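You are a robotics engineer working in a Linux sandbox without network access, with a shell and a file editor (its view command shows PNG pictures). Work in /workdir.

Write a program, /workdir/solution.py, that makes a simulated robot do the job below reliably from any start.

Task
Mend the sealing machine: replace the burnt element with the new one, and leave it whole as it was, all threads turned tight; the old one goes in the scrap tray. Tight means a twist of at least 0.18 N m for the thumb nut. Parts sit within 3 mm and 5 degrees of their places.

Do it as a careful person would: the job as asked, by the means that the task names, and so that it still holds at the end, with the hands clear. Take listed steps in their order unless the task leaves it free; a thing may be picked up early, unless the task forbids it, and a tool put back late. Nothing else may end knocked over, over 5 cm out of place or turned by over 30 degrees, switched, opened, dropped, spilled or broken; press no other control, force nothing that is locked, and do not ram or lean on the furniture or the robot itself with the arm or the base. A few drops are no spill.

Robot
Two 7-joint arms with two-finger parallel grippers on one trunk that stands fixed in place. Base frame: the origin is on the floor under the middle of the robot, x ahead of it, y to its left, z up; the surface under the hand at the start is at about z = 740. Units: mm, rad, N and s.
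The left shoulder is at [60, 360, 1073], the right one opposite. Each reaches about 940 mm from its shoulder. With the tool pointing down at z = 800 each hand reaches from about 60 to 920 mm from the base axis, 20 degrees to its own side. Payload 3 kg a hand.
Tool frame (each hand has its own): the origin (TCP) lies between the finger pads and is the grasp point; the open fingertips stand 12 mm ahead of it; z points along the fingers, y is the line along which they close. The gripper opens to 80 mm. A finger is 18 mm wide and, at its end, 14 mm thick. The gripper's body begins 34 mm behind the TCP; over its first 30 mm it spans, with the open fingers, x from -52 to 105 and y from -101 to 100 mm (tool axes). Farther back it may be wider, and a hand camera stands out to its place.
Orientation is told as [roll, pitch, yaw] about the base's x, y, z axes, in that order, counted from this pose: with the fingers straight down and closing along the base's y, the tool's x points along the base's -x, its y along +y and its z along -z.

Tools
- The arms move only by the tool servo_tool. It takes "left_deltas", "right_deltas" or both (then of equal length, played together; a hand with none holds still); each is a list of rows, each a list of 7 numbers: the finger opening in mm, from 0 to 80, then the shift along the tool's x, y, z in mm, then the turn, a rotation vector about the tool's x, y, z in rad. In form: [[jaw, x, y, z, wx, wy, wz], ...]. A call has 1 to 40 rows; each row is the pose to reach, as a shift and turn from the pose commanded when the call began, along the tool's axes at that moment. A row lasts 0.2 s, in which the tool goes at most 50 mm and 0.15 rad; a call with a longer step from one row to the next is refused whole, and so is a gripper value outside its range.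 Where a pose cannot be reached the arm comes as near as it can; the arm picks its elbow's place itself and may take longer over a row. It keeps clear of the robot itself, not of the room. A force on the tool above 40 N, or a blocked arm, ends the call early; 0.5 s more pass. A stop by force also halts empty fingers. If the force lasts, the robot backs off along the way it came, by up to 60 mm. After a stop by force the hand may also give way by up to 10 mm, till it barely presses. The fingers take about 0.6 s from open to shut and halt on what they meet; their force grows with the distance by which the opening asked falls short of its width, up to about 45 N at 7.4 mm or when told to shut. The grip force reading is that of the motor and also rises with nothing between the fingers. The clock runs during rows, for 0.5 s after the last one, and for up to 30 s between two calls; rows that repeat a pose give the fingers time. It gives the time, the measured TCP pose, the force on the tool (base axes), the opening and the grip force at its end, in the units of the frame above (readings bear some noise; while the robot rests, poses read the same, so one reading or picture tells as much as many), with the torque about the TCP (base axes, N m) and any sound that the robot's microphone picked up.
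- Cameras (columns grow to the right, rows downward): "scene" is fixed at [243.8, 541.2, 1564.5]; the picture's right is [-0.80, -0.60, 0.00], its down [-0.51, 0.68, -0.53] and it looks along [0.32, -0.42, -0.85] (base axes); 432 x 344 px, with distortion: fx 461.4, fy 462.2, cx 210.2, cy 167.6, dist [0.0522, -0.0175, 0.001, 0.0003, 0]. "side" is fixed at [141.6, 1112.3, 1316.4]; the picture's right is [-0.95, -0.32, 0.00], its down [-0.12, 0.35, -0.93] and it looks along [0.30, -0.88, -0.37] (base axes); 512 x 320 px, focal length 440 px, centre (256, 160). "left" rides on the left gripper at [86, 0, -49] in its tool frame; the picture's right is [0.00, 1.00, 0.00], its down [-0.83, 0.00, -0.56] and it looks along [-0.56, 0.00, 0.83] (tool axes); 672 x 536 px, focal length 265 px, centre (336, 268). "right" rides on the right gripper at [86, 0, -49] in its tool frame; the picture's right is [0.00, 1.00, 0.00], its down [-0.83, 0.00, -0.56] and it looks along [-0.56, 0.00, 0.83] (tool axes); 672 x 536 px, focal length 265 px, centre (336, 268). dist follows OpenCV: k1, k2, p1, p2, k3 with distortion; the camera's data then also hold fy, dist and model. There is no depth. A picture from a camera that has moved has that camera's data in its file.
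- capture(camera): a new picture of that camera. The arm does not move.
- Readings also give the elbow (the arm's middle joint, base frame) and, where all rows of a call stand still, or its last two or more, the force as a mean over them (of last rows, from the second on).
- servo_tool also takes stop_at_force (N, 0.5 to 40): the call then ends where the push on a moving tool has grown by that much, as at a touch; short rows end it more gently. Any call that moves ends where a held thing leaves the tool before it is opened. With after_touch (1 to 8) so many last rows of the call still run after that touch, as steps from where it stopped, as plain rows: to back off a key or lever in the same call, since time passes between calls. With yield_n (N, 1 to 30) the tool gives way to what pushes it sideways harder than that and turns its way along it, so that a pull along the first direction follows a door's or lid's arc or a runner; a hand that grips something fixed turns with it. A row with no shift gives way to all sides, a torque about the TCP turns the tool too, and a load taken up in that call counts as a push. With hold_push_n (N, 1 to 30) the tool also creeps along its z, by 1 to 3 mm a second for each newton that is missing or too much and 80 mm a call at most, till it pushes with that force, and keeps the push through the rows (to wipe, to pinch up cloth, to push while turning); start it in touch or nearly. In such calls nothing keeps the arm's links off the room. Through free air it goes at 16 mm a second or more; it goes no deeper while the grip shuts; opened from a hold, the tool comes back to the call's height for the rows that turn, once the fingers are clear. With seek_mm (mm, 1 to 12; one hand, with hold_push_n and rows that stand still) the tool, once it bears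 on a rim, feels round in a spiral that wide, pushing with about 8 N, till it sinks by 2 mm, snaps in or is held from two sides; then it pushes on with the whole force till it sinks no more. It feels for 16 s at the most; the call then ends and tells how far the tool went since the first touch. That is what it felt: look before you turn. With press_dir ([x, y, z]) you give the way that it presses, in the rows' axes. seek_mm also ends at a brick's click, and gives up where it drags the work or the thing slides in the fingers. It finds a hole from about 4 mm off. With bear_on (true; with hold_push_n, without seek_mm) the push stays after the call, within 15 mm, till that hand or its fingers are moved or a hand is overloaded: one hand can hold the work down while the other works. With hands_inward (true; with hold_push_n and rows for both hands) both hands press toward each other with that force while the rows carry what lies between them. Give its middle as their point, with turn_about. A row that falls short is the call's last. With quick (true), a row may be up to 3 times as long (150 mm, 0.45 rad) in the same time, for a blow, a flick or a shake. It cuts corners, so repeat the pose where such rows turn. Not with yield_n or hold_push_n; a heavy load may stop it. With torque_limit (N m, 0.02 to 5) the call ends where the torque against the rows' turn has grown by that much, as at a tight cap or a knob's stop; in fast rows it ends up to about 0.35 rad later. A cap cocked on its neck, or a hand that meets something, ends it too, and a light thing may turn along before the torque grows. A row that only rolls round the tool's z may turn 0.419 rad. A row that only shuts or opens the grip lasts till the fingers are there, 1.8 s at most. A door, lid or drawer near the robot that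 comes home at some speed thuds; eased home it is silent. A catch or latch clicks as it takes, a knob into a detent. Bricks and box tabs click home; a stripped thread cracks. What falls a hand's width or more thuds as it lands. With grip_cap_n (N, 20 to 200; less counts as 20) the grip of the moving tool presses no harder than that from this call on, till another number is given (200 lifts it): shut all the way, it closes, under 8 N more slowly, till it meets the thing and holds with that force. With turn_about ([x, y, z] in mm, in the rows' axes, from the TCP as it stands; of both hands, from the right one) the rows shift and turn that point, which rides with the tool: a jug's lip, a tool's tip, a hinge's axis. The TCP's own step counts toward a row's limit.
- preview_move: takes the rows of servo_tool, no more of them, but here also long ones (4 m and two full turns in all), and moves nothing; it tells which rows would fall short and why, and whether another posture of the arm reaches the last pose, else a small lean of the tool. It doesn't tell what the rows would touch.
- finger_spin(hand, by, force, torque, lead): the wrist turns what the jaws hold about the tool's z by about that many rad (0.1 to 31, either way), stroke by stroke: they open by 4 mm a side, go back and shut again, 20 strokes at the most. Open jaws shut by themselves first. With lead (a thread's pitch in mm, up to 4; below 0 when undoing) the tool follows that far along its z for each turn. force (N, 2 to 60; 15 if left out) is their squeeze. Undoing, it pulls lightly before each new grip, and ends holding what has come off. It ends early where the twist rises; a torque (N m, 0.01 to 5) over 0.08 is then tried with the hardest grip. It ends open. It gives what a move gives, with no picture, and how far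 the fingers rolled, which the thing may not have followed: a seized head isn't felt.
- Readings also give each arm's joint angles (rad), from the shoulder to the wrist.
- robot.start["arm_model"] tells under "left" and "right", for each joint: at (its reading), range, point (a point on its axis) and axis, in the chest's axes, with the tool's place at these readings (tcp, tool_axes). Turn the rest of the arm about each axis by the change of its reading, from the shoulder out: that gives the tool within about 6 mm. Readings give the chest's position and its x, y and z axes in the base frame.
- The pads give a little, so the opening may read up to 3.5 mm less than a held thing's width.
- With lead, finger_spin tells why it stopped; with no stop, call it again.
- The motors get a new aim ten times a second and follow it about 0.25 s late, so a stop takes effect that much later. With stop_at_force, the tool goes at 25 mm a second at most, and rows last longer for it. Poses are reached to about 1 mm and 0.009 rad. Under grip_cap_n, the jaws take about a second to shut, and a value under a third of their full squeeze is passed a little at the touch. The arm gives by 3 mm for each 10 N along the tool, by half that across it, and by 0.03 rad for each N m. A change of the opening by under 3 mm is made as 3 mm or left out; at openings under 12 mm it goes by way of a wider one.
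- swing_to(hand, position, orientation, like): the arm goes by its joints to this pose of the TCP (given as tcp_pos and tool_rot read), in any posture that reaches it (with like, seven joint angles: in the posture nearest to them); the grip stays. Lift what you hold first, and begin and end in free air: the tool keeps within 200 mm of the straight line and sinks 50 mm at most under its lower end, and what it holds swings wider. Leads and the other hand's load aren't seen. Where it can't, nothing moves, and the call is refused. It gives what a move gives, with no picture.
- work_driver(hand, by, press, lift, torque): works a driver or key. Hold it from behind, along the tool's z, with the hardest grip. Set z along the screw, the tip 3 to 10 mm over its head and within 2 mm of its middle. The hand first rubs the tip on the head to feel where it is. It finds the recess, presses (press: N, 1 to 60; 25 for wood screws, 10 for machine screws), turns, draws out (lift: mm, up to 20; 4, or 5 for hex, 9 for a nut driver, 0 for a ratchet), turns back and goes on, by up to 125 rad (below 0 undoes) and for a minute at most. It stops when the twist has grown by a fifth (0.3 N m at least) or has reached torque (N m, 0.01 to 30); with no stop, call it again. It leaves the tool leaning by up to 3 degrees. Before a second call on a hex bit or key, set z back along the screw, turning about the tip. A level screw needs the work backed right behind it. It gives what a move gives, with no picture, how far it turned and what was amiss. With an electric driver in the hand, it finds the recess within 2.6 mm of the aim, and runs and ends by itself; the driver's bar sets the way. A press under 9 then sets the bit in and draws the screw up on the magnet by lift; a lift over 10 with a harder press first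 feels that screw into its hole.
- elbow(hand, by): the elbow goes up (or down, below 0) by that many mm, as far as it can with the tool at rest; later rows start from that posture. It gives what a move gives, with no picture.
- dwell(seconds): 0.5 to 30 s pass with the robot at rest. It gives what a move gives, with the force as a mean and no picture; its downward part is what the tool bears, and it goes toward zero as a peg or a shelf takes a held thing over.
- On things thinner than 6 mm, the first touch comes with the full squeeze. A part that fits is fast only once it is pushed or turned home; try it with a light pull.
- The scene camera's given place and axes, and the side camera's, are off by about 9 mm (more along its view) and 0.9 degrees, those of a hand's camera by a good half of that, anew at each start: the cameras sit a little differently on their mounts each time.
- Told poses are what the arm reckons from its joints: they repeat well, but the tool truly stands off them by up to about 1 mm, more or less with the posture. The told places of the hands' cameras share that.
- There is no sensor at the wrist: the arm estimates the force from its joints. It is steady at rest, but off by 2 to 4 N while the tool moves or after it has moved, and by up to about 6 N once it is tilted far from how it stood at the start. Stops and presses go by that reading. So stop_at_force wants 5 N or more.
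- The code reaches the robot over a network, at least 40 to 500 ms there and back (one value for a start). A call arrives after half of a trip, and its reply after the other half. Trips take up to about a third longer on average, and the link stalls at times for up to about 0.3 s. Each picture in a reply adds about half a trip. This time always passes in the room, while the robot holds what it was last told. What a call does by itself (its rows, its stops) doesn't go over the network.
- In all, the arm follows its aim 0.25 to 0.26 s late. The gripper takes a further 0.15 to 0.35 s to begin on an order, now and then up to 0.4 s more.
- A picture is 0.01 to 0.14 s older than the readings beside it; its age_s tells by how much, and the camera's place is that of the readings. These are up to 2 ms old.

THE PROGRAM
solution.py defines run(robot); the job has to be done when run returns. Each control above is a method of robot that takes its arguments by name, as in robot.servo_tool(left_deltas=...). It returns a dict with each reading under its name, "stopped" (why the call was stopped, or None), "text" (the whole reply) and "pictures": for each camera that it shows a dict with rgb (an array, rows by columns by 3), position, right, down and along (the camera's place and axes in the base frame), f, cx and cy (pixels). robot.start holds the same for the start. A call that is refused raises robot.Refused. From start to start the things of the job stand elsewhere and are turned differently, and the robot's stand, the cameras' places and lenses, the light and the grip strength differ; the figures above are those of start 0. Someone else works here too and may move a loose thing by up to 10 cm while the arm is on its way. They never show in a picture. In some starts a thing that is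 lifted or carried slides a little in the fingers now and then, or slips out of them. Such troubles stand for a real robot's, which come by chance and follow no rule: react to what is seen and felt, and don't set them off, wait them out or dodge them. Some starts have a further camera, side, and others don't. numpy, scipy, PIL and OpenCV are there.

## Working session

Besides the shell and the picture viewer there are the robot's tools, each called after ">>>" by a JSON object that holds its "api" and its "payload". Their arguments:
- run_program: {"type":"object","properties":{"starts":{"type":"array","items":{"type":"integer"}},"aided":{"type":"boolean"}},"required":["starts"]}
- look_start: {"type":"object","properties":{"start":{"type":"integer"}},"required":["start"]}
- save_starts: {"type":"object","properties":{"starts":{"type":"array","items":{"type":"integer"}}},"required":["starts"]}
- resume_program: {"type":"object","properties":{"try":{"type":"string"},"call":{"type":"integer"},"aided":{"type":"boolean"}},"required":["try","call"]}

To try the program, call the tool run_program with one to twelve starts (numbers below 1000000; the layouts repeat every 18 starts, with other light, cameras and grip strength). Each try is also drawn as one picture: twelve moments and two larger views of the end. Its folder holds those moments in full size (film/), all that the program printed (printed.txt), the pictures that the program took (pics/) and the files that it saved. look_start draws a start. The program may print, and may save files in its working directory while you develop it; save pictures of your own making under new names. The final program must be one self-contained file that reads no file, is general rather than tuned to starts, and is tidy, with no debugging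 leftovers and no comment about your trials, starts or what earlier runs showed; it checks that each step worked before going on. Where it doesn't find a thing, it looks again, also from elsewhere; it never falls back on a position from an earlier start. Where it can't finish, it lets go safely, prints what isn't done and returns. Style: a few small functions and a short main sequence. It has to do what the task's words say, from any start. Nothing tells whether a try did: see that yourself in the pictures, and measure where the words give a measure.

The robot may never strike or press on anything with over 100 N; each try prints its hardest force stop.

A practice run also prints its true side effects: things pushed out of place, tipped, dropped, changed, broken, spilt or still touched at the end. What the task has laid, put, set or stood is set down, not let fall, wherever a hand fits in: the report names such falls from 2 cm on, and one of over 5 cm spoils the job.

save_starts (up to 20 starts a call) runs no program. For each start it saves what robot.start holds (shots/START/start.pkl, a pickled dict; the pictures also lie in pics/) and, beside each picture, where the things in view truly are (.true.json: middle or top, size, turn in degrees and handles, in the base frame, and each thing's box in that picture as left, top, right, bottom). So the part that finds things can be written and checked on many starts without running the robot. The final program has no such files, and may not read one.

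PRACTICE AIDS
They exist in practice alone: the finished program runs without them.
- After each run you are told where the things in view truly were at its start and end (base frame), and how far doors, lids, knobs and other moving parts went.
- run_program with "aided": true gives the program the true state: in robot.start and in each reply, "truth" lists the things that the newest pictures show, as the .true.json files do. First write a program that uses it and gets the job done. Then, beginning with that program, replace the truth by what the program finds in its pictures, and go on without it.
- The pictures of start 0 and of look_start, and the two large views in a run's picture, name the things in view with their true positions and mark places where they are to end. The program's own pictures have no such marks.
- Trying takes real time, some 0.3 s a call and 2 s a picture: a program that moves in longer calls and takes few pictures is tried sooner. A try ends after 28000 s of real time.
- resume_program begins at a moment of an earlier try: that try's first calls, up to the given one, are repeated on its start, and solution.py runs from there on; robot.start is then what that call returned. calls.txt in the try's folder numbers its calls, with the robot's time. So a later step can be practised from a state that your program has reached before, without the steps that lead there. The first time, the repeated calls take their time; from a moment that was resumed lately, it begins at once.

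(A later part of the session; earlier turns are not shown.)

>>> {"api": "run_program", "payload": {"starts": [108,109,110,111,112,113,114,115,116,117]}}

```text
start 108: the program ran to its end; ended at 1618 s after 661 calls; force stops 0; side effects: none; picture: runs/047_start108/film.png
truly, at the start (base frame, mm): sealing machine middle [559.0, 18.0, 795.0], turned -116.0 degrees; new element middle [471.0, 330.0, 760.0], turned -15.0 degrees; tape cover middle [574.0, 33.0, 804.0], turned -116.0 degrees; clamp frame middle [574.0, 33.0, 805.0], turned -116.0 degrees; press arm middle [568.0, 22.0, 834.0], turned -117.0 degrees; thumb nut middle [626.0, 138.0, 809.0], turned -116.0 degrees; thumb nut middle [522.0, -71.0, 809.0], turned -116.0 degrees; burnt element middle [574.0, 33.0, 802.0], turned -116.0 degrees; scrap tray top [545.0, -249.0, 744.0], turned 90.0 degrees; scrap tray middle [545.0, -249.0, 752.0], turned -90.0 degrees; spares rest middle [471.0, 330.0, 748.0], turned -105.0 degrees; leaflet middle [834.0, 22.0, 873.0], turned -89.0 degrees
truly, at the end (base frame, mm): sealing machine middle [559.0, 19.0, 795.0], turned -116.0 degrees; new element middle [573.0, 34.0, 802.0], turned -116.0 degrees; tape cover middle [574.0, 34.0, 804.0], turned -116.0 degrees; clamp frame middle [574.0, 34.0, 805.0], turned -116.0 degrees; press arm middle [566.0, 22.0, 834.0], turned -116.0 degrees; thumb nut middle [625.0, 139.0, 809.0], turned 50.0 degrees; thumb nut middle [521.0, -71.0, 808.0], turned -124.0 degrees; burnt element middle [543.0, -250.0, 748.0], turned -180.0 degrees; scrap tray top [545.0, -249.0, 744.0], turned 90.0 degrees; spares rest middle [471.0, 330.0, 748.0], turned -105.0 degrees; scrap tray middle [545.0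, -249.0, 752.0], turned -90.0 degrees
Trying again: the tape cover does not sit right.

start 109: the program ran to its end; ended at 1400 s after 582 calls; force stops 0; side effects: none; picture: runs/047_start109/film.png
truly, at the start (base frame, mm): sealing machine middle [467.0, -80.0, 795.0], turned -66.0 degrees; new element middle [506.0, 235.0, 760.0], turned -3.0 degrees; tape cover middle [464.0, -59.0, 804.0], turned -66.0 degrees; clamp frame middle [464.0, -59.0, 805.0], turned -66.0 degrees; press arm middle [469.0, -71.0, 834.0], turned -66.0 degrees; thumb nut middle [416.0, 48.0, 809.0], turned -66.0 degrees; thumb nut middle [512.0, -166.0, 809.0], turned -66.0 degrees; burnt element middle [464.0, -59.0, 802.0], turned -66.0 degrees; scrap tray top [544.0, -316.0, 744.0], turned 90.0 degrees; scrap tray middle [544.0, -316.0, 752.0], turned -90.0 degrees; spares rest middle [506.0, 235.0, 748.0], turned -93.0 degrees
truly, at the end (base frame, mm): sealing machine middle [466.0, -80.0, 795.0], turned -67.0 degrees; new element middle [464.0, -59.0, 802.0], turned 113.0 degrees; tape cover middle [464.0, -59.0, 804.0], turned -67.0 degrees; clamp frame middle [464.0, -58.0, 805.0], turned -67.0 degrees; press arm middle [469.0, -71.0, 834.0], turned -66.0 degrees; thumb nut middle [417.0, 48.0, 809.0], turned 80.0 degrees; thumb nut middle [510.0, -166.0, 808.0], turned -6.0 degrees; burnt element middle [555.0, -317.0, 748.0], turned 179.0 degrees; scrap tray top [544.0, -316.0, 744.0], turned 90.0 degrees; scrap tray middle [544.0, -316.0, 752.0], turned -90.0 degrees; spares rest middle [506.0, 235.0, 748.0], turned -93.0 degrees

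start 110: the program ran to its end; ended at 1696 s after 644 calls; force stops 0; side effects: none; picture: runs/047_start110/film.png
truly, at the start (base frame, mm): sealing machine middle [572.0, 37.0, 795.0], turned -122.0 degrees; new element middle [579.0, 363.0, 760.0], turned 27.0 degrees; tape cover middle [587.0, 51.0, 804.0], turned -122.0 degrees; clamp frame middle [587.0, 51.0, 805.0], turned -122.0 degrees; press arm middle [581.0, 40.0, 834.0], turned -122.0 degrees; thumb nut middle [649.0, 150.0, 809.0], turned -122.0 degrees; thumb nut middle [526.0, -48.0, 809.0], turned -122.0 degrees; burnt element middle [587.0, 51.0, 802.0], turned -122.0 degrees; scrap tray top [656.0, -251.0, 744.0], turned 87.0 degrees; scrap tray middle [656.0, -251.0, 752.0], turned -93.0 degrees; spares rest middle [579.0, 363.0, 748.0], turned -63.0 degrees
truly, at the end (base frame, mm): sealing machine middle [572.0, 37.0, 795.0], turned -122.0 degrees; new element middle [588.0, 51.0, 802.0], turned -122.0 degrees; tape cover middle [588.0, 51.0, 804.0], turned -122.0 degrees; clamp frame middle [588.0, 51.0, 805.0], turned 58.0 degrees; press arm middle [581.0, 39.0, 834.0], turned -122.0 degrees; thumb nut middle [650.0, 150.0, 809.0], turned 36.0 degrees; thumb nut middle [525.0, -48.0, 808.0], turned -61.0 degrees; burnt element middle [655.0, -253.0, 748.0], turned 177.0 degrees; scrap tray top [656.0, -251.0, 744.0], turned 87.0 degrees; spares rest middle [579.0, 363.0, 748.0], turned -63.0 degrees
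Trying again: the clamp frame is not where it was.
Trying again: the clamp frame is not where it was.

start 111: the program ran to its end; ended at 1423 s after 573 calls; force stops 0; side effects: none; picture: runs/047_start111/film.png
truly, at the start (base frame, mm): sealing machine middle [601.0, 2.0, 795.0], turned -99.0 degrees; new element middle [547.0, 340.0, 760.0], turned 4.0 degrees; tape cover middle [610.0, 21.0, 804.0], turned -99.0 degrees; clamp frame middle [610.0, 21.0, 805.0], turned -99.0 degrees; press arm middle [608.0, 8.0, 834.0], turned -99.0 degrees; thumb nut middle [628.0, 137.0, 809.0], turned -99.0 degrees; thumb nut middle [592.0, -94.0, 809.0], turned -99.0 degrees; burnt element middle [610.0, 21.0, 802.0], turned -99.0 degrees; scrap tray top [542.0, -248.0, 744.0], turned 88.0 degrees; scrap tray middle [542.0, -248.0, 752.0], turned -92.0 degrees; spares rest middle [547.0, 340.0, 748.0], turned -86.0 degrees; leaflet middle [823.0, 44.0, 873.0], turned -84.0 degrees
truly, at the end (base frame, mm): sealing machine middle [601.0, 3.0, 795.0], turned -100.0 degrees; new element middle [611.0, 21.0, 802.0], turned -100.0 degrees; tape cover middle [611.0, 22.0, 804.0], turned -100.0 degrees; clamp frame middle [612.0, 23.0, 805.0], turned -100.0 degrees; press arm middle [608.0, 9.0, 834.0], turned -100.0 degrees; thumb nut middle [630.0, 137.0, 809.0], turned -2.0 degrees; thumb nut middle [591.0, -93.0, 808.0], turned -107.0 degrees; burnt element middle [531.0, -248.0, 748.0], turned -2.0 degrees; scrap tray top [542.0, -248.0, 744.0], turned 88.0 degrees; spares rest middle [547.0, 340.0, 748.0], turned -86.0 degrees; scrap tray middle [542.0, -248.0, 752.0], turned -92.0 degrees

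start 112: the program ran to its end; ended at 1519 s after 575 calls; force stops 1, the hardest at 40 N; side effects: none; picture: runs/047_start112/film.png
truly, at the start (base frame, mm): sealing machine middle [648.0, 54.0, 795.0], turned -133.0 degrees; new element middle [670.0, 373.0, 760.0], turned -21.0 degrees; tape cover middle [666.0, 65.0, 804.0], turned -133.0 degrees; clamp frame middle [666.0, 65.0, 805.0], turned -133.0 degrees; press arm middle [657.0, 55.0, 834.0], turned -133.0 degrees; thumb nut middle [746.0, 151.0, 809.0], turned -133.0 degrees; thumb nut middle [587.0, -21.0, 809.0], turned -133.0 degrees; burnt element middle [666.0, 65.0, 802.0], turned -133.0 degrees; scrap tray top [650.0, -236.0, 744.0], turned 78.0 degrees; spares rest middle [670.0, 373.0, 748.0], turned -111.0 degrees; scrap tray middle [650.0, -236.0, 752.0], turned -102.0 degrees; leaflet middle [922.0, 112.0, 873.0], turned -86.0 degrees
truly, at the end (base frame, mm): sealing machine middle [649.0, 54.0, 795.0], turned -133.0 degrees; new element middle [667.0, 64.0, 802.0], turned -133.0 degrees; tape cover middle [668.0, 64.0, 804.0], turned -133.0 degrees; clamp frame middle [668.0, 65.0, 805.0], turned -133.0 degrees; press arm middle [658.0, 55.0, 834.0], turned -133.0 degrees; thumb nut middle [746.0, 151.0, 809.0], turned -55.0 degrees; thumb nut middle [587.0, -21.0, 808.0], turned -130.0 degrees; burnt element middle [647.0, -237.0, 748.0], turned 168.0 degrees; scrap tray top [650.0, -236.0, 744.0], turned 78.0 degrees

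start 113: the program ran to its end; ended at 1638 s after 638 calls; force stops 0; side effects: none; picture: runs/047_start113/film.png
truly, at the start (base frame, mm): sealing machine middle [416.0, 94.0, 795.0], turned -98.0 degrees; new element middle [379.0, 352.0, 760.0], turned -20.0 degrees; tape cover middle [424.0, 113.0, 804.0], turned -98.0 degrees; clamp frame middle [424.0, 113.0, 805.0], turned -98.0 degrees; press arm middle [423.0, 100.0, 834.0], turned -98.0 degrees; thumb nut middle [440.0, 229.0, 809.0], turned -98.0 degrees; thumb nut middle [408.0, -3.0, 809.0], turned -98.0 degrees; burnt element middle [424.0, 113.0, 802.0], turned -98.0 degrees; scrap tray top [450.0, -226.0, 744.0], turned 67.0 degrees; spares rest middle [379.0, 352.0, 748.0], turned -110.0 degrees; leaflet middle [723.0, 23.0, 873.0], turned -85.0 degrees; scrap tray middle [450.0, -226.0, 752.0], turned -113.0 degrees; tea towel middle [574.0, 619.0, 763.0], its own corners [[637.0, 721.0, 774.0], [522.0, 703.0, 741.0], [567.0, 572.0, 798.0], [671.0, 556.0, 745.0]], 26% lying open
truly, at the end (base frame, mm): sealing machine middle [416.0, 95.0, 795.0], turned -98.0 degrees; new element middle [425.0, 114.0, 802.0], turned 82.0 degrees; tape cover middle [424.0, 114.0, 804.0], turned -98.0 degrees; clamp frame middle [892.0, 356.0, 745.0], turned -53.0 degrees; press arm middle [652.0, -359.0, 763.0], turned -138.0 degrees; thumb nut middle [386.0, 435.0, 746.0], turned 10.0 degrees; thumb nut middle [410.0, -349.0, 746.0], turned 55.0 degrees; burnt element middle [449.0, -226.0, 748.0], turned 157.0 degrees; scrap tray top [450.0, -226.0, 744.0], turned 67.0 degrees; spares rest middle [379.0, 352.0, 748.0], turned -110.0 degrees; scrap tray middle [450.0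, -226.0, 752.0], turned -113.0 degrees
Trying again: the clamp frame is not where it was.
Trying again: the clamp frame is not where it was.
Trying again: the left hand did not get through.
Trying again: the left hand did not get through.
Trying again: the left hand did not get through.
Trying again: the left hand did not get through.
Trying again: the left hand did not get through.
Trying again: the left hand did not get through.
Trying again: the left hand did not get through.
Trying again: the left hand did not get through.
Trying again: the left hand did not get through.
Trying again: the left hand did not get through.
Trying again: the left hand did not get through.
Stopped: the left hand did not get through. Not done: clamp the clamp frame, refit the thumb nut, refit the thumb nut, tighten the thumb nut, tighten the thumb nut, refit the press arm.

start 114: the program ran to its end; ended at 1385 s after 559 calls; force stops 0; side effects: none; picture: runs/047_start114/film.png
truly, at the start (base frame, mm): sealing machine middle [585.0, -12.0, 795.0], turned -109.0 degrees; new element middle [599.0, 243.0, 760.0], turned -8.0 degrees; tape cover middle [597.0, 4.0, 804.0], turned -109.0 degrees; clamp frame middle [597.0, 4.0, 805.0], turned -109.0 degrees; press arm middle [593.0, -8.0, 834.0], turned -109.0 degrees; thumb nut middle [636.0, 115.0, 809.0], turned -109.0 degrees; thumb nut middle [558.0, -106.0, 809.0], turned -109.0 degrees; burnt element middle [597.0, 4.0, 802.0], turned -109.0 degrees; scrap tray top [552.0, -324.0, 744.0], turned 104.0 degrees; scrap tray middle [552.0, -324.0, 752.0], turned -76.0 degrees; spares rest middle [599.0, 243.0, 748.0], turned -98.0 degrees; leaflet middle [845.0, -84.0, 873.0], turned -85.0 degrees
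truly, at the end (base frame, mm): sealing machine middle [584.0, -13.0, 795.0], turned -110.0 degrees; new element middle [597.0, 4.0, 802.0], turned 70.0 degrees; tape cover middle [597.0, 3.0, 804.0], turned -110.0 degrees; clamp frame middle [598.0, 4.0, 805.0], turned -110.0 degrees; press arm middle [592.0, -8.0, 834.0], turned -110.0 degrees; thumb nut middle [636.0, 114.0, 809.0], turned 31.0 degrees; burnt element middle [553.0, -326.0, 748.0], turned -166.0 degrees; scrap tray top [552.0, -324.0, 744.0], turned 104.0 degrees; scrap tray middle [552.0, -324.0, 752.0], turned -76.0 degrees; spares rest middle [599.0, 243.0, 748.0], turned -98.0 degrees

start 115: the program ran to its end; ended at 1661 s after 643 calls; force stops 0; side effects: none; picture: runs/047_start115/film.png
truly, at the start (base frame, mm): sealing machine middle [548.0, 14.0, 795.0], turned -115.0 degrees; new element middle [541.0, 326.0, 760.0], turned -4.0 degrees; tape cover middle [562.0, 30.0, 804.0], turned -115.0 degrees; clamp frame middle [562.0, 30.0, 805.0], turned -115.0 degrees; press arm middle [557.0, 18.0, 834.0], turned -115.0 degrees; thumb nut middle [612.0, 136.0, 809.0], turned -115.0 degrees; thumb nut middle [513.0, -77.0, 809.0], turned -115.0 degrees; burnt element middle [562.0, 30.0, 802.0], turned -115.0 degrees; scrap tray top [512.0, -224.0, 744.0], turned 88.0 degrees; leaflet middle [806.0, 79.0, 873.0], turned -88.0 degrees; spares rest middle [541.0, 326.0, 748.0], turned -94.0 degrees; scrap tray middle [512.0, -224.0, 752.0], turned -92.0 degrees
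truly, at the end (base frame, mm): sealing machine middle [550.0, 14.0, 795.0], turned -115.0 degrees; new element middle [564.0, 29.0, 802.0], turned -115.0 degrees; tape cover middle [564.0, 29.0, 804.0], turned -115.0 degrees; clamp frame middle [565.0, 30.0, 805.0], turned -115.0 degrees; press arm middle [557.0, 17.0, 834.0], turned -115.0 degrees; thumb nut middle [613.0, 135.0, 809.0], turned -21.0 degrees; thumb nut middle [514.0, -77.0, 808.0], turned -62.0 degrees; burnt element middle [522.0, -226.0, 748.0], turned 179.0 degrees; scrap tray top [512.0, -224.0, 744.0], turned 88.0 degrees; spares rest middle [541.0, 326.0, 748.0], turned -94.0 degrees; scrap tray middle [512.0, -224.0, 752.0], turned -92.0 degrees
Trying again: the clamp frame is not where it was.
Trying again: the clamp frame is not where it was.

start 116: the program ran to its end; ended at 1417 s after 579 calls; force stops 0; side effects: none; picture: runs/047_start116/film.png
truly, at the start (base frame, mm): sealing machine middle [471.0, 30.0, 795.0], turned -122.0 degrees; new element middle [564.0, 287.0, 760.0], turned 7.0 degrees; tape cover middle [486.0, 44.0, 804.0], turned -122.0 degrees; clamp frame middle [486.0, 44.0, 805.0], turned -122.0 degrees; press arm middle [479.0, 33.0, 834.0], turned -122.0 degrees; thumb nut middle [548.0, 143.0, 809.0], turned -122.0 degrees; thumb nut middle [424.0, -55.0, 809.0], turned -122.0 degrees; burnt element middle [486.0, 44.0, 802.0], turned -122.0 degrees; scrap tray top [511.0, -275.0, 744.0], turned 60.0 degrees; spares rest middle [564.0, 287.0, 748.0], turned -83.0 degrees; scrap tray middle [511.0, -275.0, 752.0], turned -120.0 degrees; leaflet middle [825.0, 89.0, 873.0], turned -91.0 degrees
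truly, at the end (base frame, mm): sealing machine middle [471.0, 30.0, 795.0], turned -123.0 degrees; new element middle [487.0, 44.0, 802.0], turned -123.0 degrees; tape cover middle [488.0, 43.0, 804.0], turned -123.0 degrees; clamp frame middle [488.0, 44.0, 805.0], turned -123.0 degrees; press arm middle [480.0, 33.0, 834.0], turned -123.0 degrees; thumb nut middle [550.0, 142.0, 809.0], turned 32.0 degrees; thumb nut middle [423.0, -55.0, 808.0], turned -130.0 degrees; burnt element middle [509.0, -275.0, 748.0], turned 150.0 degrees; scrap tray top [511.0, -275.0, 744.0], turned 60.0 degrees; scrap tray middle [511.0, -275.0, 752.0], turned -120.0 degrees; spares rest middle [564.0, 287.0, 748.0], turned -83.0 degrees

start 117: the program ran to its end; ended at 1637 s after 616 calls; force stops 0; side effects: none; picture: runs/047_start117/film.png
truly, at the start (base frame, mm): sealing machine middle [354.0, 21.0, 795.0], turned -90.0 degrees; new element middle [391.0, 347.0, 760.0], turned -17.0 degrees; tape cover middle [360.0, 41.0, 804.0], turned -90.0 degrees; clamp frame middle [360.0, 41.0, 805.0], turned -90.0 degrees; press arm middle [360.0, 28.0, 834.0], turned -90.0 degrees; thumb nut middle [360.0, 158.0, 809.0], turned -90.0 degrees; thumb nut middle [360.0, -76.0, 809.0], turned -90.0 degrees; burnt element middle [360.0, 41.0, 802.0], turned -90.0 degrees; scrap tray top [440.0, -237.0, 744.0], turned 95.0 degrees; scrap tray middle [440.0, -237.0, 752.0], turned -85.0 degrees; leaflet middle [738.0, 32.0, 873.0], turned -79.0 degrees; spares rest middle [391.0, 347.0, 748.0], turned -107.0 degrees
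truly, at the end (base frame, mm): sealing machine middle [353.0, 22.0, 795.0], turned -90.0 degrees; new element middle [359.0, 42.0, 802.0], turned -90.0 degrees; tape cover middle [360.0, 42.0, 804.0], turned -90.0 degrees; clamp frame middle [360.0, 42.0, 805.0], turned -90.0 degrees; press arm middle [358.0, 28.0, 834.0], turned -90.0 degrees; thumb nut middle [359.0, 159.0, 809.0], turned -33.0 degrees; thumb nut middle [359.0, -75.0, 808.0], turned -68.0 degrees; burnt element middle [436.0, -239.0, 748.0], turned -175.0 degrees; scrap tray top [440.0, -237.0, 744.0], turned 95.0 degrees; spares rest middle [391.0, 347.0, 748.0], turned -107.0 degrees; scrap tray middle [440.0, -237.0, 752.0], turned -85.0 degrees
```

```bash
cd /workdir; cp solution.py dev/solution_047.py; cp -r src dev/src_047; ls runs/047_start112 runs/047_start114/film; grep -n -i "force\b.*stop\|stopped\|40 N\|blocked" runs/047_start112/calls.txt | head; head -5 runs/047_start112/calls.txt | cut -c1-250
```

```text
runs/047_start112:
calls.txt
film
film.png
pics
printed.txt
solution.py

runs/047_start114/film:
00_0s.png
01_39s.png
02_88s.png
03_136s.png
04_222s.png
05_313s.png
06_464s.png
07_640s.png
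08_880s.png
09_1048s.png
10_1239s.png
11_1385s.png
1 2.2 s swing_to
2 4.5 s swing_to
3 4.7 s capture
4 6.9 s swing_to
5 7.2 s capture
```

View /workdir/runs/047_start114/film.png

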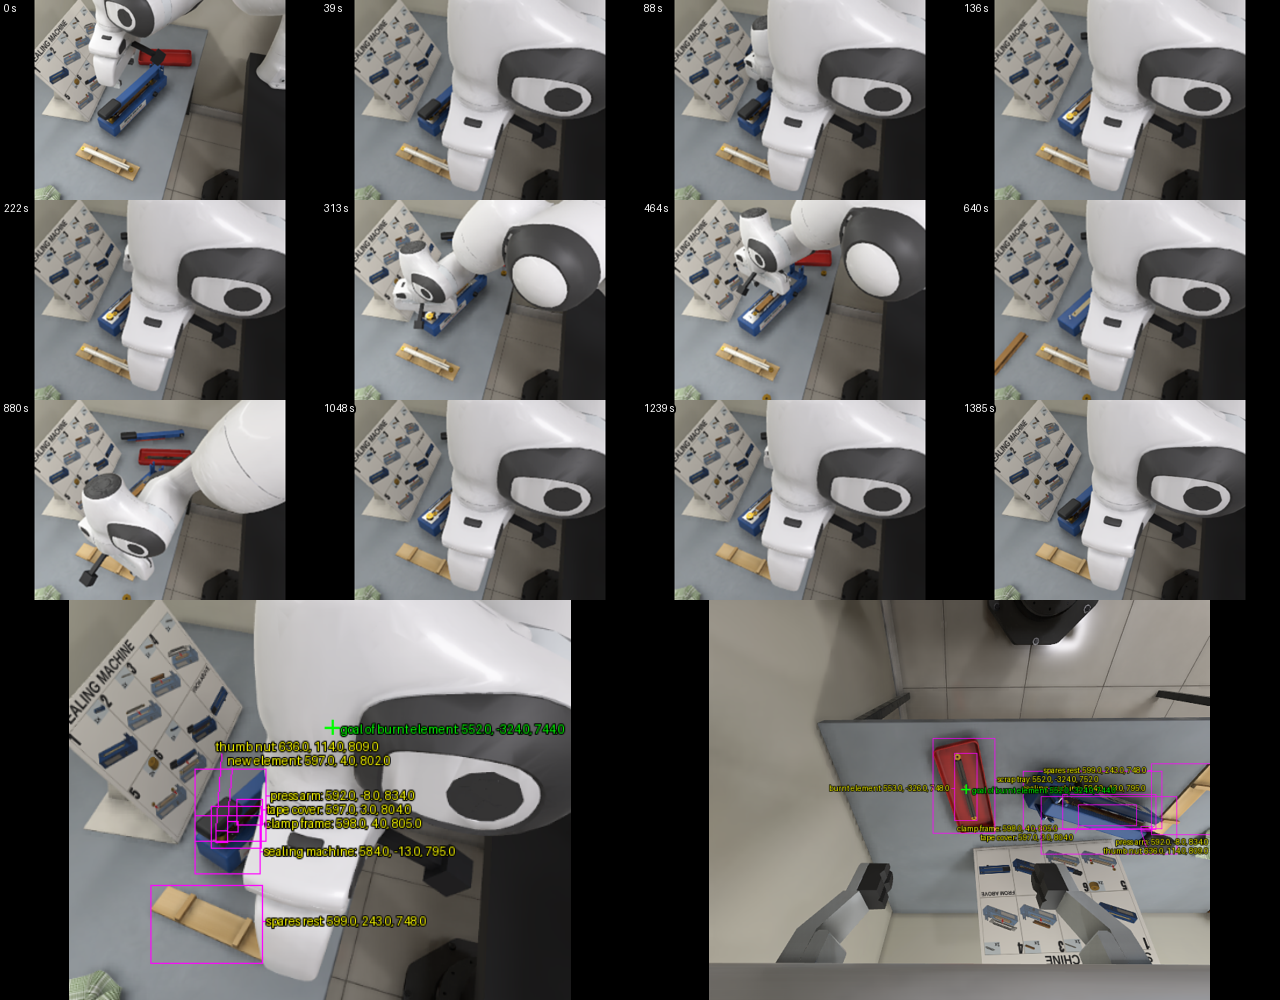

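View /workdir/runs/047_start113/film.png

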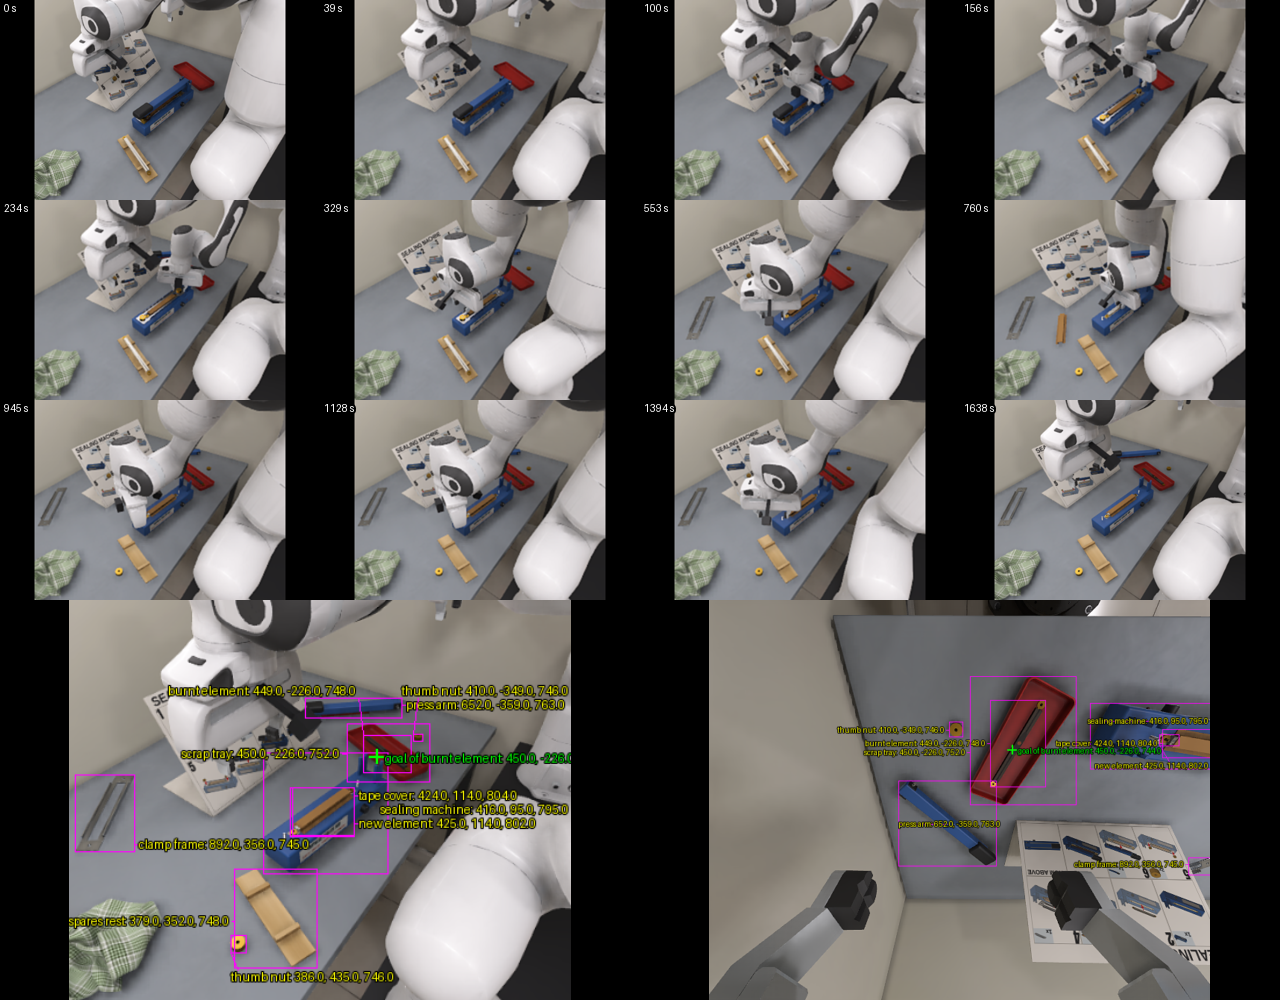

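```bash
cd /workdir; wc -l src/* solution.py; ls runs | tail -15; cat dev/build.sh
```

```text
    60 src/1_head.py
   246 src/2_shapes.py
   207 src/3_vision.py
   159 src/4_hand.py
   140 src/5_table.py
   599 src/6_job.py
  1411 solution.py
  2822 total
046_start58
046_start59
046_start60
046_start61
046_start62
047_start108
047_start109
047_start110
047_start111
047_start112
047_start113
047_start114
047_start115
047_start116
047_start117
cd /workdir; cat src/[1-6]_*.py > solution.py; [ "$1" = clean ] || cat dev/patch.py >> solution.py; python3 -c "import solution" 
```

```bash
cd /workdir; cat solution.py | sed -n 1,480p
```

```text
"""Replace the burnt element of the sealing machine.

Lengths are in mm, angles in rad. A pose is a 4 x 4 matrix with z up. A hand's pose lies at its
TCP, with x pointing away from its camera. A thing's pose lies at the middle of its underside,
with x along its length; the machine's lies at the middle of its bed, with x toward the hinge.
"""
from itertools import product
from operator import itemgetter

import cv2
import numpy as np
from numpy.linalg import inv, norm
from scipy import ndimage
from scipy.optimize import least_squares
from scipy.spatial import ConvexHull
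from scipy.spatial.transform import Rotation

TABLE = 740
RANDOM = np.random.default_rng(0)


class Trouble(Exception):
    """A step did not work out."""


# ---------------------------------------------------------------- poses

def pose(x=0, y=0, z=0, yaw=0, pitch=0, roll=0):
    matrix = np.eye(4)
    matrix[:3, :3] = Rotation.from_euler("xyz", [roll, pitch, yaw]).as_matrix()
    matrix[:3, 3] = x, y, z
    return matrix


def coords(matrix):
    """The arguments of pose() that give this matrix."""
    return np.r_[matrix[:3, 3], Rotation.from_matrix(matrix[:3, :3]).as_euler("xyz")[::-1]]


def apply(matrix, points):
    return np.asarray(points, float) @ matrix[:3, :3].T + matrix[:3, 3]


def raised(matrix, z):
    """The same pose at the height z."""
    return pose(z=z - matrix[2, 3]) @ matrix


def level(matrix, z=None):
    """The same pose without its tilt, and at the height z if that is given."""
    x, y, height, yaw = coords(matrix)[:4]
    return pose(x, y, height if z is None else z, yaw)


def wrap(angle):
    return (angle + np.pi) % (2 * np.pi) - np.pi


HALF_TURN = pose(yaw=np.pi)


# ---------------------------------------------------------------- shapes

class Solid:
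    """A convex body: its faces hide things, and its edges can be matched to a picture."""

    def __init__(self, points):
        hull = ConvexHull(points)
        self.corners, self.volume = hull.points[hull.vertices], hull.volume
        self.faces = np.unique(hull.equations.round(4), axis=0)
        face, corner = np.nonzero(hull.neighbors > np.arange(len(hull.neighbors))[:, None])
        normals = hull.equations[np.c_[face, hull.neighbors[face, corner]], :3]
        ends = hull.points[hull.simplices[face[:, None], (corner[:, None] + [1, 2]) % 3]]
        bend = (normals[:, 0] * normals[:, 1]).sum(1)
        real = bend < 0.9999
        self.ends, self.normals, self.sharp = ends[real], normals[real], bend[real] < 0.5

    def edges(self, eye):
        """End points of the outline and the sharp edges, as seen from eye."""
        facing = (self.normals * (eye - self.ends[:, :1])).sum(2) > 0
        return self.ends[np.where(self.sharp, facing.any(1), facing.sum(1) == 1)]

    def hides(self, points, eye):
        start = points @ self.faces[:, :3].T + self.faces[:, 3] + 0.25
        slope = (eye - points) @ self.faces[:, :3].T + 1e-9
        enter = np.where(slope < 0, -start / slope, 0).max(1, initial=0)
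        leave = np.where(slope > 0, -start / slope, 1).min(1, initial=1)
        return enter < leave


def circle(radius, count):
    turn = np.arange(count) * 2 * np.pi / count
    return radius * np.c_[np.cos(turn), np.sin(turn), 0 * turn]


def block(x, y, z, radius=0):
    """A box with rounded edges. x, y and z are ranges; a single number means both ways."""
    spans = [sorted(s) if np.ndim(s) else (-s, s) for s in (x, y, z)]
    corners = np.array(list(product(*[(low + radius, high - radius) for low, high in spans])))
    ball = np.vstack([np.roll(circle(radius, 16), k, axis=1) for k in range(3)])
    return Solid((corners[:, None] + ball).reshape(-1, 3))


def disc(x, radius, z, place=pose()):
    """A cylinder that is upright in the frame place; a very thin one serves as the rim of a hole."""
    return Solid(apply(place, [point + (x, 0, h) for point in circle(radius, 24) for h in z]))


def bounds(points):
    return np.percentile(points, [0, 100], axis=0)


def resting(corners, quarters):
    """The pose in which a body comes to rest after rolling about x by so many quarter turns."""
    turn = pose(roll=quarters * np.pi / 2)
    faces = ConvexHull(apply(turn, corners - bounds(corners).mean(0))).equations
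    x, y = faces[(faces[:, 2] / faces[:, 3]).argmax(), :2]
    turn = pose(pitch=x, roll=-y) @ turn
    low, high = bounds(apply(turn, corners))
    return pose(0, -(low[1] + high[1]) / 2, -low[2]) @ turn


def fingers(width):
    """Generous outlines of a gripper, in its hand's frame."""
    solids = [block((-33, 52), 101, (37, 90))]
    for side in (1, -1):
        for rings in ((-12.5, -1, 15), (8, -1, 17)), ((8, 6, 17), (22, 15, 28), (45, 0, 28)):
            solids.append(Solid([(x, side * (width / 2 + y), z) for x in (-11, 11)
                                 for z, *span in rings for y in span]))
    return solids


def dots(*patches):
    """Points all over level rectangles, each given by its ranges in x and y and its height."""
    return np.array([point for *spans, z in patches for point in
                     product(*[np.linspace(*span, int(np.ptp(span) / 7) + 2) for span in spans], [z])])


def underside(width):
    """Points all over the underside of a gripper with its fingers, in its hand's frame."""
    steps = product(BOTH, ((0, 14, -12), (14, 17, 2), (17, 28, 14)))
    return np.vstack([GRIPPER, dots(*[((-9, 9), side * (width / 2 + np.array(span)), z)
                                      for side, (*span, z) in steps])])


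BOTH = (1, -1)
GRIPPER = dots(((-34, 34), (-101, 101), 35), ((-105, -34), (-25, 25), 35),
               ((-33, 52), (-101, 101), 90), ((-55, 55), (-55, 55), 230))
PRONG = (4.3, 36.3), (4.3, 47.2), (9.2, 52.8), (13.7, 52.8), (13.7, 36.3)
MACHINE = ([block((-145, 184.6), 39.8, (-48.6, 0), 4.9), block(102, 9.1, (0.2, 0.25)),
            block((-115, 35), (-40.2, -40.15), (-43.3, -8.9))]
           + [block((149.3, 176.7), (20 * s, 25.8 * s), (0, 36.3)) for s in BOTH]
           + [Solid([(163 + x * end, y * s, z) for x, z in PRONG for y in (20, 25.8)])
              for s in BOTH for end in BOTH]
           + [disc(117 * s, 3, (0, 17)) for s in BOTH] + [disc(92 * s, 1.9, (0, 9)) for s in BOTH])
ELEMENT = ([block(84, 6.9, (0, 8.9))] + [disc(92 * s, 7.4, (0, 4.2)) for s in BOTH]
           + [disc(92 * s, 2.5, (4.2, 4.25)) for s in BOTH])
FOLDS = [[(19, 1.5), (19, 0)], [(10.4, 1.5), (8.9, 0)], [(10.4, 12.4), (8.9, 10.9)]]
FOLDS += [[(-y, z) for y, z in fold] for fold in FOLDS[::-1]]
COVER = [Solid([(80 * s, y, z) for y, z in one + other for s in BOTH])
         for one, other in zip(FOLDS, FOLDS[1:])]
FRAME = [solid for s in BOTH for solid in (
    block((102.3 * s, 133 * s), 24, (0, 2.5)), block(102.3, (11.6 * s, 24 * s), (0, 2.5)),
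    block(95, (21.7 * s, 24 * s), (2.5, 10.1)), disc(117 * s, 3.85, (2.5, 2.55)))]
NUT = [disc(0, 12.75, (0, 12)), disc(0, 3.3, (12, 12.05))]
PIN = pose(-163, 0, 27)
ARM = ([block(78, 7, (0, 12.4)), disc(0, 3.95, (-30, 30), PIN @ pose(roll=np.pi / 2)),
        block((-178.4, 126), 16.2, (13.4, 35.1), 2.7), block((70.7, 151.7), 20.5, (22.8, 45.4), 6.7)]
       + [block((-173.8, -152.2), (16.2 * s, 18.8 * s), (15, 36)) for s in BOTH])
ARM_BACK = np.linspace([-80, 0, 35.2], [55, 0, 35.2], 30)
ARM_PAD = np.linspace([-70, 0, -0.1], [70, 0, -0.1], 30)
TRAY = [Solid([corner + point for corner in product((-115.5, 115.5), (-39.7, 39.7), (24.9, 25))
               for point in circle(9, 16)])]
TRAY_ENDS = dots(*[((100 * s, 115 * s), (-36, 36), 25.1) for s in BOTH])


# Colours are tests on a = log(red / green) and b = log(blue / green), both counted from the
# table's, and on the log of the brightness against the surroundings.
COLOURS = {
    "blue": lambda a, b, light: b - a > 0.25,
    "blue and black": lambda a, b, light: (b - a > 0.25) | (light < -0.6),
    "red": lambda a, b, light: a > 0.6,
    "orange": lambda a, b, light: (b < -0.4) & (a > 0.15) & (a < 0.6),
    "brass": lambda a, b, light: (b < -0.55) & (a < 0.6),
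    "white": lambda a, b, light: (light > 0.1) & (np.hypot(a, b) < 0.2),
    "dark": lambda a, b, light: np.hypot(a - 0.14, b + 0.13) < np.where(light < -0.1, 0.2, 0.09),
    "steel": None,
}


UPRIGHT, ON_SIDE, ON_BACK = range(3)


def somersault(length, lean):
    """The hand's way as it lifts one end of a part and takes it over the other, toward -x.

    With lean, the hand itself tips the part past the upright before that touches the table.
    """
    way = [(0, 15.5, 0.55), (0, 60, 0.55), (0, length + 16, 0.55), (0, length + 16, -1.3)]
    for angle in np.linspace(0, 1.5, 8):
        way.append((-length * (np.sin(angle) + 0.12 * np.sin(2 * angle)), 6 + length * np.cos(angle),
                    max(1.5 * (angle - 1.5), -1.3)))
    return np.array([pose(x, 0, z, 0, pitch * lean) for x, z, pitch in way])


class Thing:
    """Something that stands free or is borne by a carrier: a hand, or the machine."""

    def __init__(self, name, model, colour, height=TABLE, symmetry=2):
        self.name, self.model, self.colour = name, model, COLOURS[colour]
        self.height, self.upright_symmetry = height, symmetry
        self.carrier, self.offset, self.astray = None, None, False
        self.lay(UPRIGHT)

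    def lay(self, lying):
        """Give it the shape that it has when it lies this way up."""
        corners = np.vstack([solid.corners for solid in self.model])
        self.lying, self.turned = lying, resting(corners, lying) if lying else np.eye(4)
        self.solids = [Solid(apply(self.turned, solid.corners)) for solid in self.model]
        self.low, self.high = bounds(apply(self.turned, corners))
        self.ends = np.array([self.low, self.high]) * [1, 0, 0]
        self.symmetry = 1 if lying == ON_SIDE else self.upright_symmetry

    @property
    def pose(self):
        return self.offset if self.carrier is None else self.carrier.pose @ self.offset

    def put(self, place, carrier=None):
        self.carrier = carrier
        self.offset = place if carrier is None else inv(carrier.pose) @ place

    def seen_at(self, place):
        self.put(level(self.nearest(place, self.pose), self.height))

    def turns(self):
        """The turns after which it looks the same."""
        return np.array([pose(yaw=2 * np.pi * k / self.symmetry) for k in range(self.symmetry)])

    def nearest(self, place, model):
        """Of the poses that look like place, the one that is turned most like model, if any."""
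        if model is None:
            return place
        return max(place @ self.turns(), key=lambda turned: turned[:, 0] @ model[:, 0])

    def apart(self, one, other):
        """How far its ends lie apart in two poses."""
        if self.symmetry > 2:
            return norm((one - other)[:3, 3])
        return norm(apply(one - other, self.ends), axis=1).max()

    def covers(self, points, margin=0):
        """Which points lie within its outline as seen from above."""
        local = apply(inv(level(self.pose)), points)[..., :2]
        return ((local > self.low[:2] - margin) & (local < self.high[:2] + margin)).all(-1)

    def relief(self, points):
        """The height of its top over points, or 0 where it does not cover them."""
        local, heights = apply(inv(level(self.pose)), points)[..., :2], np.zeros(points.shape[:-1])
        for solid in self.solids:
            low, high = bounds(solid.corners)
            over = ((local > low[:2]) & (local < high[:2])).all(-1)
            heights = np.maximum(heights, over * (self.pose[2, 3] + high[2]))
        return heights


class Part(Thing):
    """A part of the machine.

    seat is the pose in which it is set on the machine, and entry how far above that it is clear
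    of everything; home is where it ends, which for a nut is lower by the length of its thread,
    and play how far from there its ends may be seen.
    grip is the hand's pose on it, and leeway how far from its middle it can be gripped at need.
    widths holds, for each way in which it can lie, the opening at which the fingers meet it.
    From the pose stand the hand sees it best.
    """

    def __init__(self, name, model, colour, hand, seat, entry, grip, widths,
                 leeway=60, squeeze=200, thread=0, step=0, play=2.8, **more):
        super().__init__(name, model, colour, **more)
        self.hand, self.seat, self.entry, self.home = hand, seat, entry, pose(z=-thread) @ seat
        self.grip, self.widths, self.leeway, self.squeeze = grip, widths, leeway, squeeze
        self.stand, self.play = grip @ pose(step), play

    @property
    def width(self):
        return self.widths[self.lying]

    def put(self, place, carrier=None):
        super().put(place, carrier)
        self.astray &= carrier is None

    def seen_at(self, place):
        self.put(self.nearest(place, self.pose), self.carrier)

    def hold(self):
        """The pose of the hand that bears it, in its frame, but leaning no more than a hand can."""
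        *position, pitch, roll = coords(inv(self.offset))
        return pose(*position, np.clip(pitch, -0.2, 0.55), np.clip(roll, -0.54, 0.54))

    def somersaults(self):
        """Two ways of the hand that turn it over. The press arm swings on its pin by itself."""
        if self.model is ARM:
            way = level(PIN, 0) @ HALF_TURN @ somersault(315, lean=False)
            return way, way @ HALF_TURN
        way = pose(self.high[0] - 22) @ somersault(2 * self.high[0] - 22, lean=True)
        return way, HALF_TURN @ way

# ---------------------------------------------------------------- pictures

CELL = 3
GRID = np.mgrid[150:990:CELL, -780:870:CELL, 0:1.0][..., 0].transpose(1, 2, 0)


def camera_pose(picture):
    matrix = pose(*picture["position"])
    axes = np.c_[picture["right"], picture["down"], picture["along"]]
    matrix[:3, :3] = Rotation.from_matrix(axes).as_matrix()
    return matrix


class View:
    """One picture of a hand's camera."""

    def __init__(self, picture, hand):
        self.rgb, self.hand = picture["rgb"], hand
        self.focal, self.centre = picture["f"], np.array([picture["cx"], picture["cy"]])
        self.told = hand.pose @ hand.bracket
        self.gripper = hand.pose, fingers(hand.width)
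        shade = cv2.GaussianBlur(12 * np.sqrt(self.rgb.astype("f4") + 4), (0, 0), 0.7)
        self.slopes = [cv2.Sobel(shade, -1, *d) / 8 for d in ((1, 0), (0, 1))]

    @property
    def camera(self):
        return self.told @ self.hand.mount

    def project(self, points):
        """Pixels of points in the base frame, their depths, and whether they are in the picture."""
        local = apply(inv(self.camera), points)
        depth = np.maximum(local[..., 2], 1)
        pixels = self.centre + self.focal * local[..., :2] / depth[..., None]
        inside = (depth > 15) & (np.abs(pixels - self.centre) < self.centre - 3).all(-1)
        return pixels, depth, inside

    def hidden(self, points, bodies):
        """Which points lie behind the gripper or behind bodies, a list of (pose, solids)."""
        hidden = np.zeros(len(points), bool)
        for place, solids in [self.gripper, *bodies]:
            local, eye = apply(inv(place), points), apply(inv(place), self.camera[:3, 3])
            for solid in solids:
                hidden[~hidden] = solid.hides(local[~hidden], eye)
        return hidden

    def colours(self, points, bodies=()):
        """Colours a, b and log brightness at a grid of points, and which of these are seen."""
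        pixels, _, seen = self.project(points)
        seen[seen] = ~self.hidden(points[seen], bodies)
        rgb = sample(cv2.blur(self.rgb, (2, 2)), pixels + 0.5)
        red, green, blue = np.log(rgb + 3.0).transpose(2, 0, 1)
        return red - green - self.hand.cast[0], blue - green - self.hand.cast[1], green, seen

    def outline(self, bodies, others):
        """Points every few pixels along the visible edges of bodies, and the edges' directions."""
        eye = self.camera[:3, 3]
        ends = np.vstack([apply(place, solid.edges(apply(inv(place), eye)))
                          for place, solids in bodies for solid in solids])
        counts = np.ceil(norm(ends[:, 1] - ends[:, 0], axis=1) / 0.7).astype(int)
        steps = np.repeat((ends[:, 1] - ends[:, 0]) / counts[:, None], counts, axis=0)
        number = np.arange(len(steps)) - np.repeat(np.cumsum(counts) - counts, counts)
        points = np.repeat(ends[:, 0], counts, axis=0) + (number[:, None] + 0.5) * steps
        pixels, _, inside = self.project(points)
        run = np.cumsum(norm(self.project(points + steps)[0] - pixels, axis=1) * inside)
        keep = np.diff(run // 4, prepend=0) > 0
        keep[keep] = ~self.hidden(points[keep], [*bodies, *others])
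        return points[keep], steps[keep]

    def probe(self, origin, points, steps, reach):
        """Edge strength across the outline, reach pixels both ways in steps of a half, and the
        pixels by which each outline point moves for each coordinate of the pose origin."""
        pixels, depth, _ = self.project(points)
        plane = np.cross(points - self.camera[:3, 3], steps)
        plane /= norm(plane @ self.camera[:3, :2], axis=1, keepdims=True) + 1e-9
        across = plane @ self.camera[:3, :2]
        shift = plane @ origin[:3, :3] * (self.focal / depth)[:, None]
        motion = np.c_[shift, np.cross(apply(inv(origin), points), shift)[:, ::-1]]
        line = pixels[:, None] + np.arange(-2 * reach, 2 * reach + 1)[:, None] / 2 * across[:, None]
        along = across[:, None, ::-1] * [1, -1]
        gx, gy = [sum(sample(slope, line + k * along) for k in (-1.2, 0, 1.2)) / 3
                  for slope in self.slopes]
        nx, ny = across.T[..., None, None]
        strength = norm(gx * nx + gy * ny, axis=2) - 0.7 * norm(gy * nx - gx * ny, axis=2)
        return ndimage.white_tophat(np.maximum(strength, 0), (1, 15)), motion


def sample(image, pixels):
    return cv2.remap(image, pixels.astype("f4"), None, cv2.INTER_CUBIC)


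def best_guess(strength, motion, spread):
    """The change of pose within spread that lays the most of the outline on edges."""
    middle = strength.shape[1] // 2
    blur = np.median(norm(motion * spread, axis=1)) / 6
    merit = ndimage.gaussian_filter1d(strength / (strength + 6), max(blur, 0.8), axis=1)
    scaled = motion * (spread + 1e-6)
    leverage = (scaled @ inv(scaled.T @ scaled + 10 * np.eye(6)) * scaled).sum(1)
    leverage = np.minimum(leverage, 8 * leverage.mean())
    some = RANDOM.choice(len(motion), 400, p=leverage / leverage.sum())
    guesses = RANDOM.uniform(-1, 1, (2500, 6)) * spread
    index = np.clip(2 * motion[some] @ guesses.T + middle + 0.5, 0, 2 * middle).astype(int)
    return guesses[np.take_along_axis(merit[some], index, 1).sum(0).argmax()]


def nearest_edges(strength):
    """For each outline point, the offset in pixels of the likeliest edge, and trust in it."""
    offsets = (np.arange(strength.shape[1]) - strength.shape[1] // 2)[1:-1] / 2
    left, top, right = strength[:, :-2], strength[:, 1:-1], strength[:, 2:]
    peaks = np.where((top > left) & (top >= right), top, 0)
    best = np.arange(len(top)), (np.sqrt(peaks) * np.exp(-(offsets / 2.5) ** 2)).argmax(1)
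    fine = (left - right)[best] / np.minimum((left - 2 * top + right)[best], -1e-6) / 4
    return offsets[best[1]] + np.clip(fine, -0.5, 0.5), np.clip((peaks[best] - 0.7) / 3, 0, 1)


def adjustment(strength, motion, spread, drift, width):
    """The small change of pose that lays the outline on the edges within about width pixels, and
    how well each point then lies on one. drift is the change that was made before."""
    offsets, trust = nearest_edges(strength)
    change = np.zeros(6)
    for _ in range(6):
        weight = trust / (1 + ((offsets - motion @ change) / width) ** 2) ** 2 / 4
        change = np.linalg.solve(motion.T * weight @ motion + np.diag(spread ** -2),
                                 motion.T @ (weight * offsets) - drift / spread ** 2)
    return change, trust * np.exp(-(offsets - motion @ change) ** 4)


def fit(views, guess, pieces, spread, others=()):
    """Refine the pose of pieces, a list of (offset, solids), that is known to within spread.

    Returns the pose, and the share of the outline that lies on edges.
    """
    spread, place = np.array(spread, float), guess
    for reach, scale in (36, 1), (20, 0.5), (30, np.eye(6)[0]), (10, 0.2), (4, 1.5), (4, 0.8), (4, 0.5):
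        bodies = [(place @ offset, solids) for offset, solids in pieces]
        outlines = [(view, *view.outline(bodies, others)) for view in views]
        probes = [view.probe(place, points, steps, reach)
                  for view, points, steps in outlines if len(points) > 11]
        if not probes:
            return guess, 0
        strength, motion = map(np.vstack, zip(*probes))
        if reach > 4:
            change = best_guess(strength, motion, spread * scale)
        else:
            change, hits = adjustment(strength, motion, spread, coords(inv(guess) @ place), scale)
        place = place @ pose(*change)
    say = motion[:, :2] ** 2 + 0.015 * (motion[:, :2] ** 2).mean()
    in_sight = len(hits) / sum(len(view.outline(bodies, [])[0]) for view in views)
    return place, np.sqrt(np.prod(hits @ say / say.sum(0))) * min(1, 2.5 * in_sight)


def patches(view, thing, height):
    """Which cells of the GRID show the colour of thing, if that stands at this height."""
    bottom, top = bounds(max(thing.solids, key=lambda solid: solid.volume).corners[:, 2])
    masks = []
    for z in (bottom, top) if top - bottom > 20 else (top,):
        a, b, light, seen = view.colours(GRID + [0, 0, height + z])
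        contrast = ndimage.white_tophat(light, 17) - ndimage.black_tophat(light, 17)
        mask = ndimage.binary_closing(thing.colour(a, b, contrast) & seen,
                                      iterations=int((thing.high - thing.low)[1] / 10))
        masks.append(ndimage.binary_fill_holes(mask))
    return np.all(masks, 0)


def grain(view, height):
    """Edges on the GRID as complex numbers: how clear each is, and twice the angle of its normal."""
    *_, light, seen = view.colours(GRID + [0, 0, height])
    gx, gy = np.gradient(light)
    slope = (gx + 1j * gy) ** 2 * ndimage.binary_erosion(seen, iterations=2)
    return ndimage.uniform_filter(slope, 2) / (ndimage.uniform_filter(np.abs(slope), 2) + 0.02 ** 2)


def mean_over(image, stencil):
    return cv2.filter2D(image.astype("f4"), -1, (stencil / stencil.sum()).astype("f4"))
```

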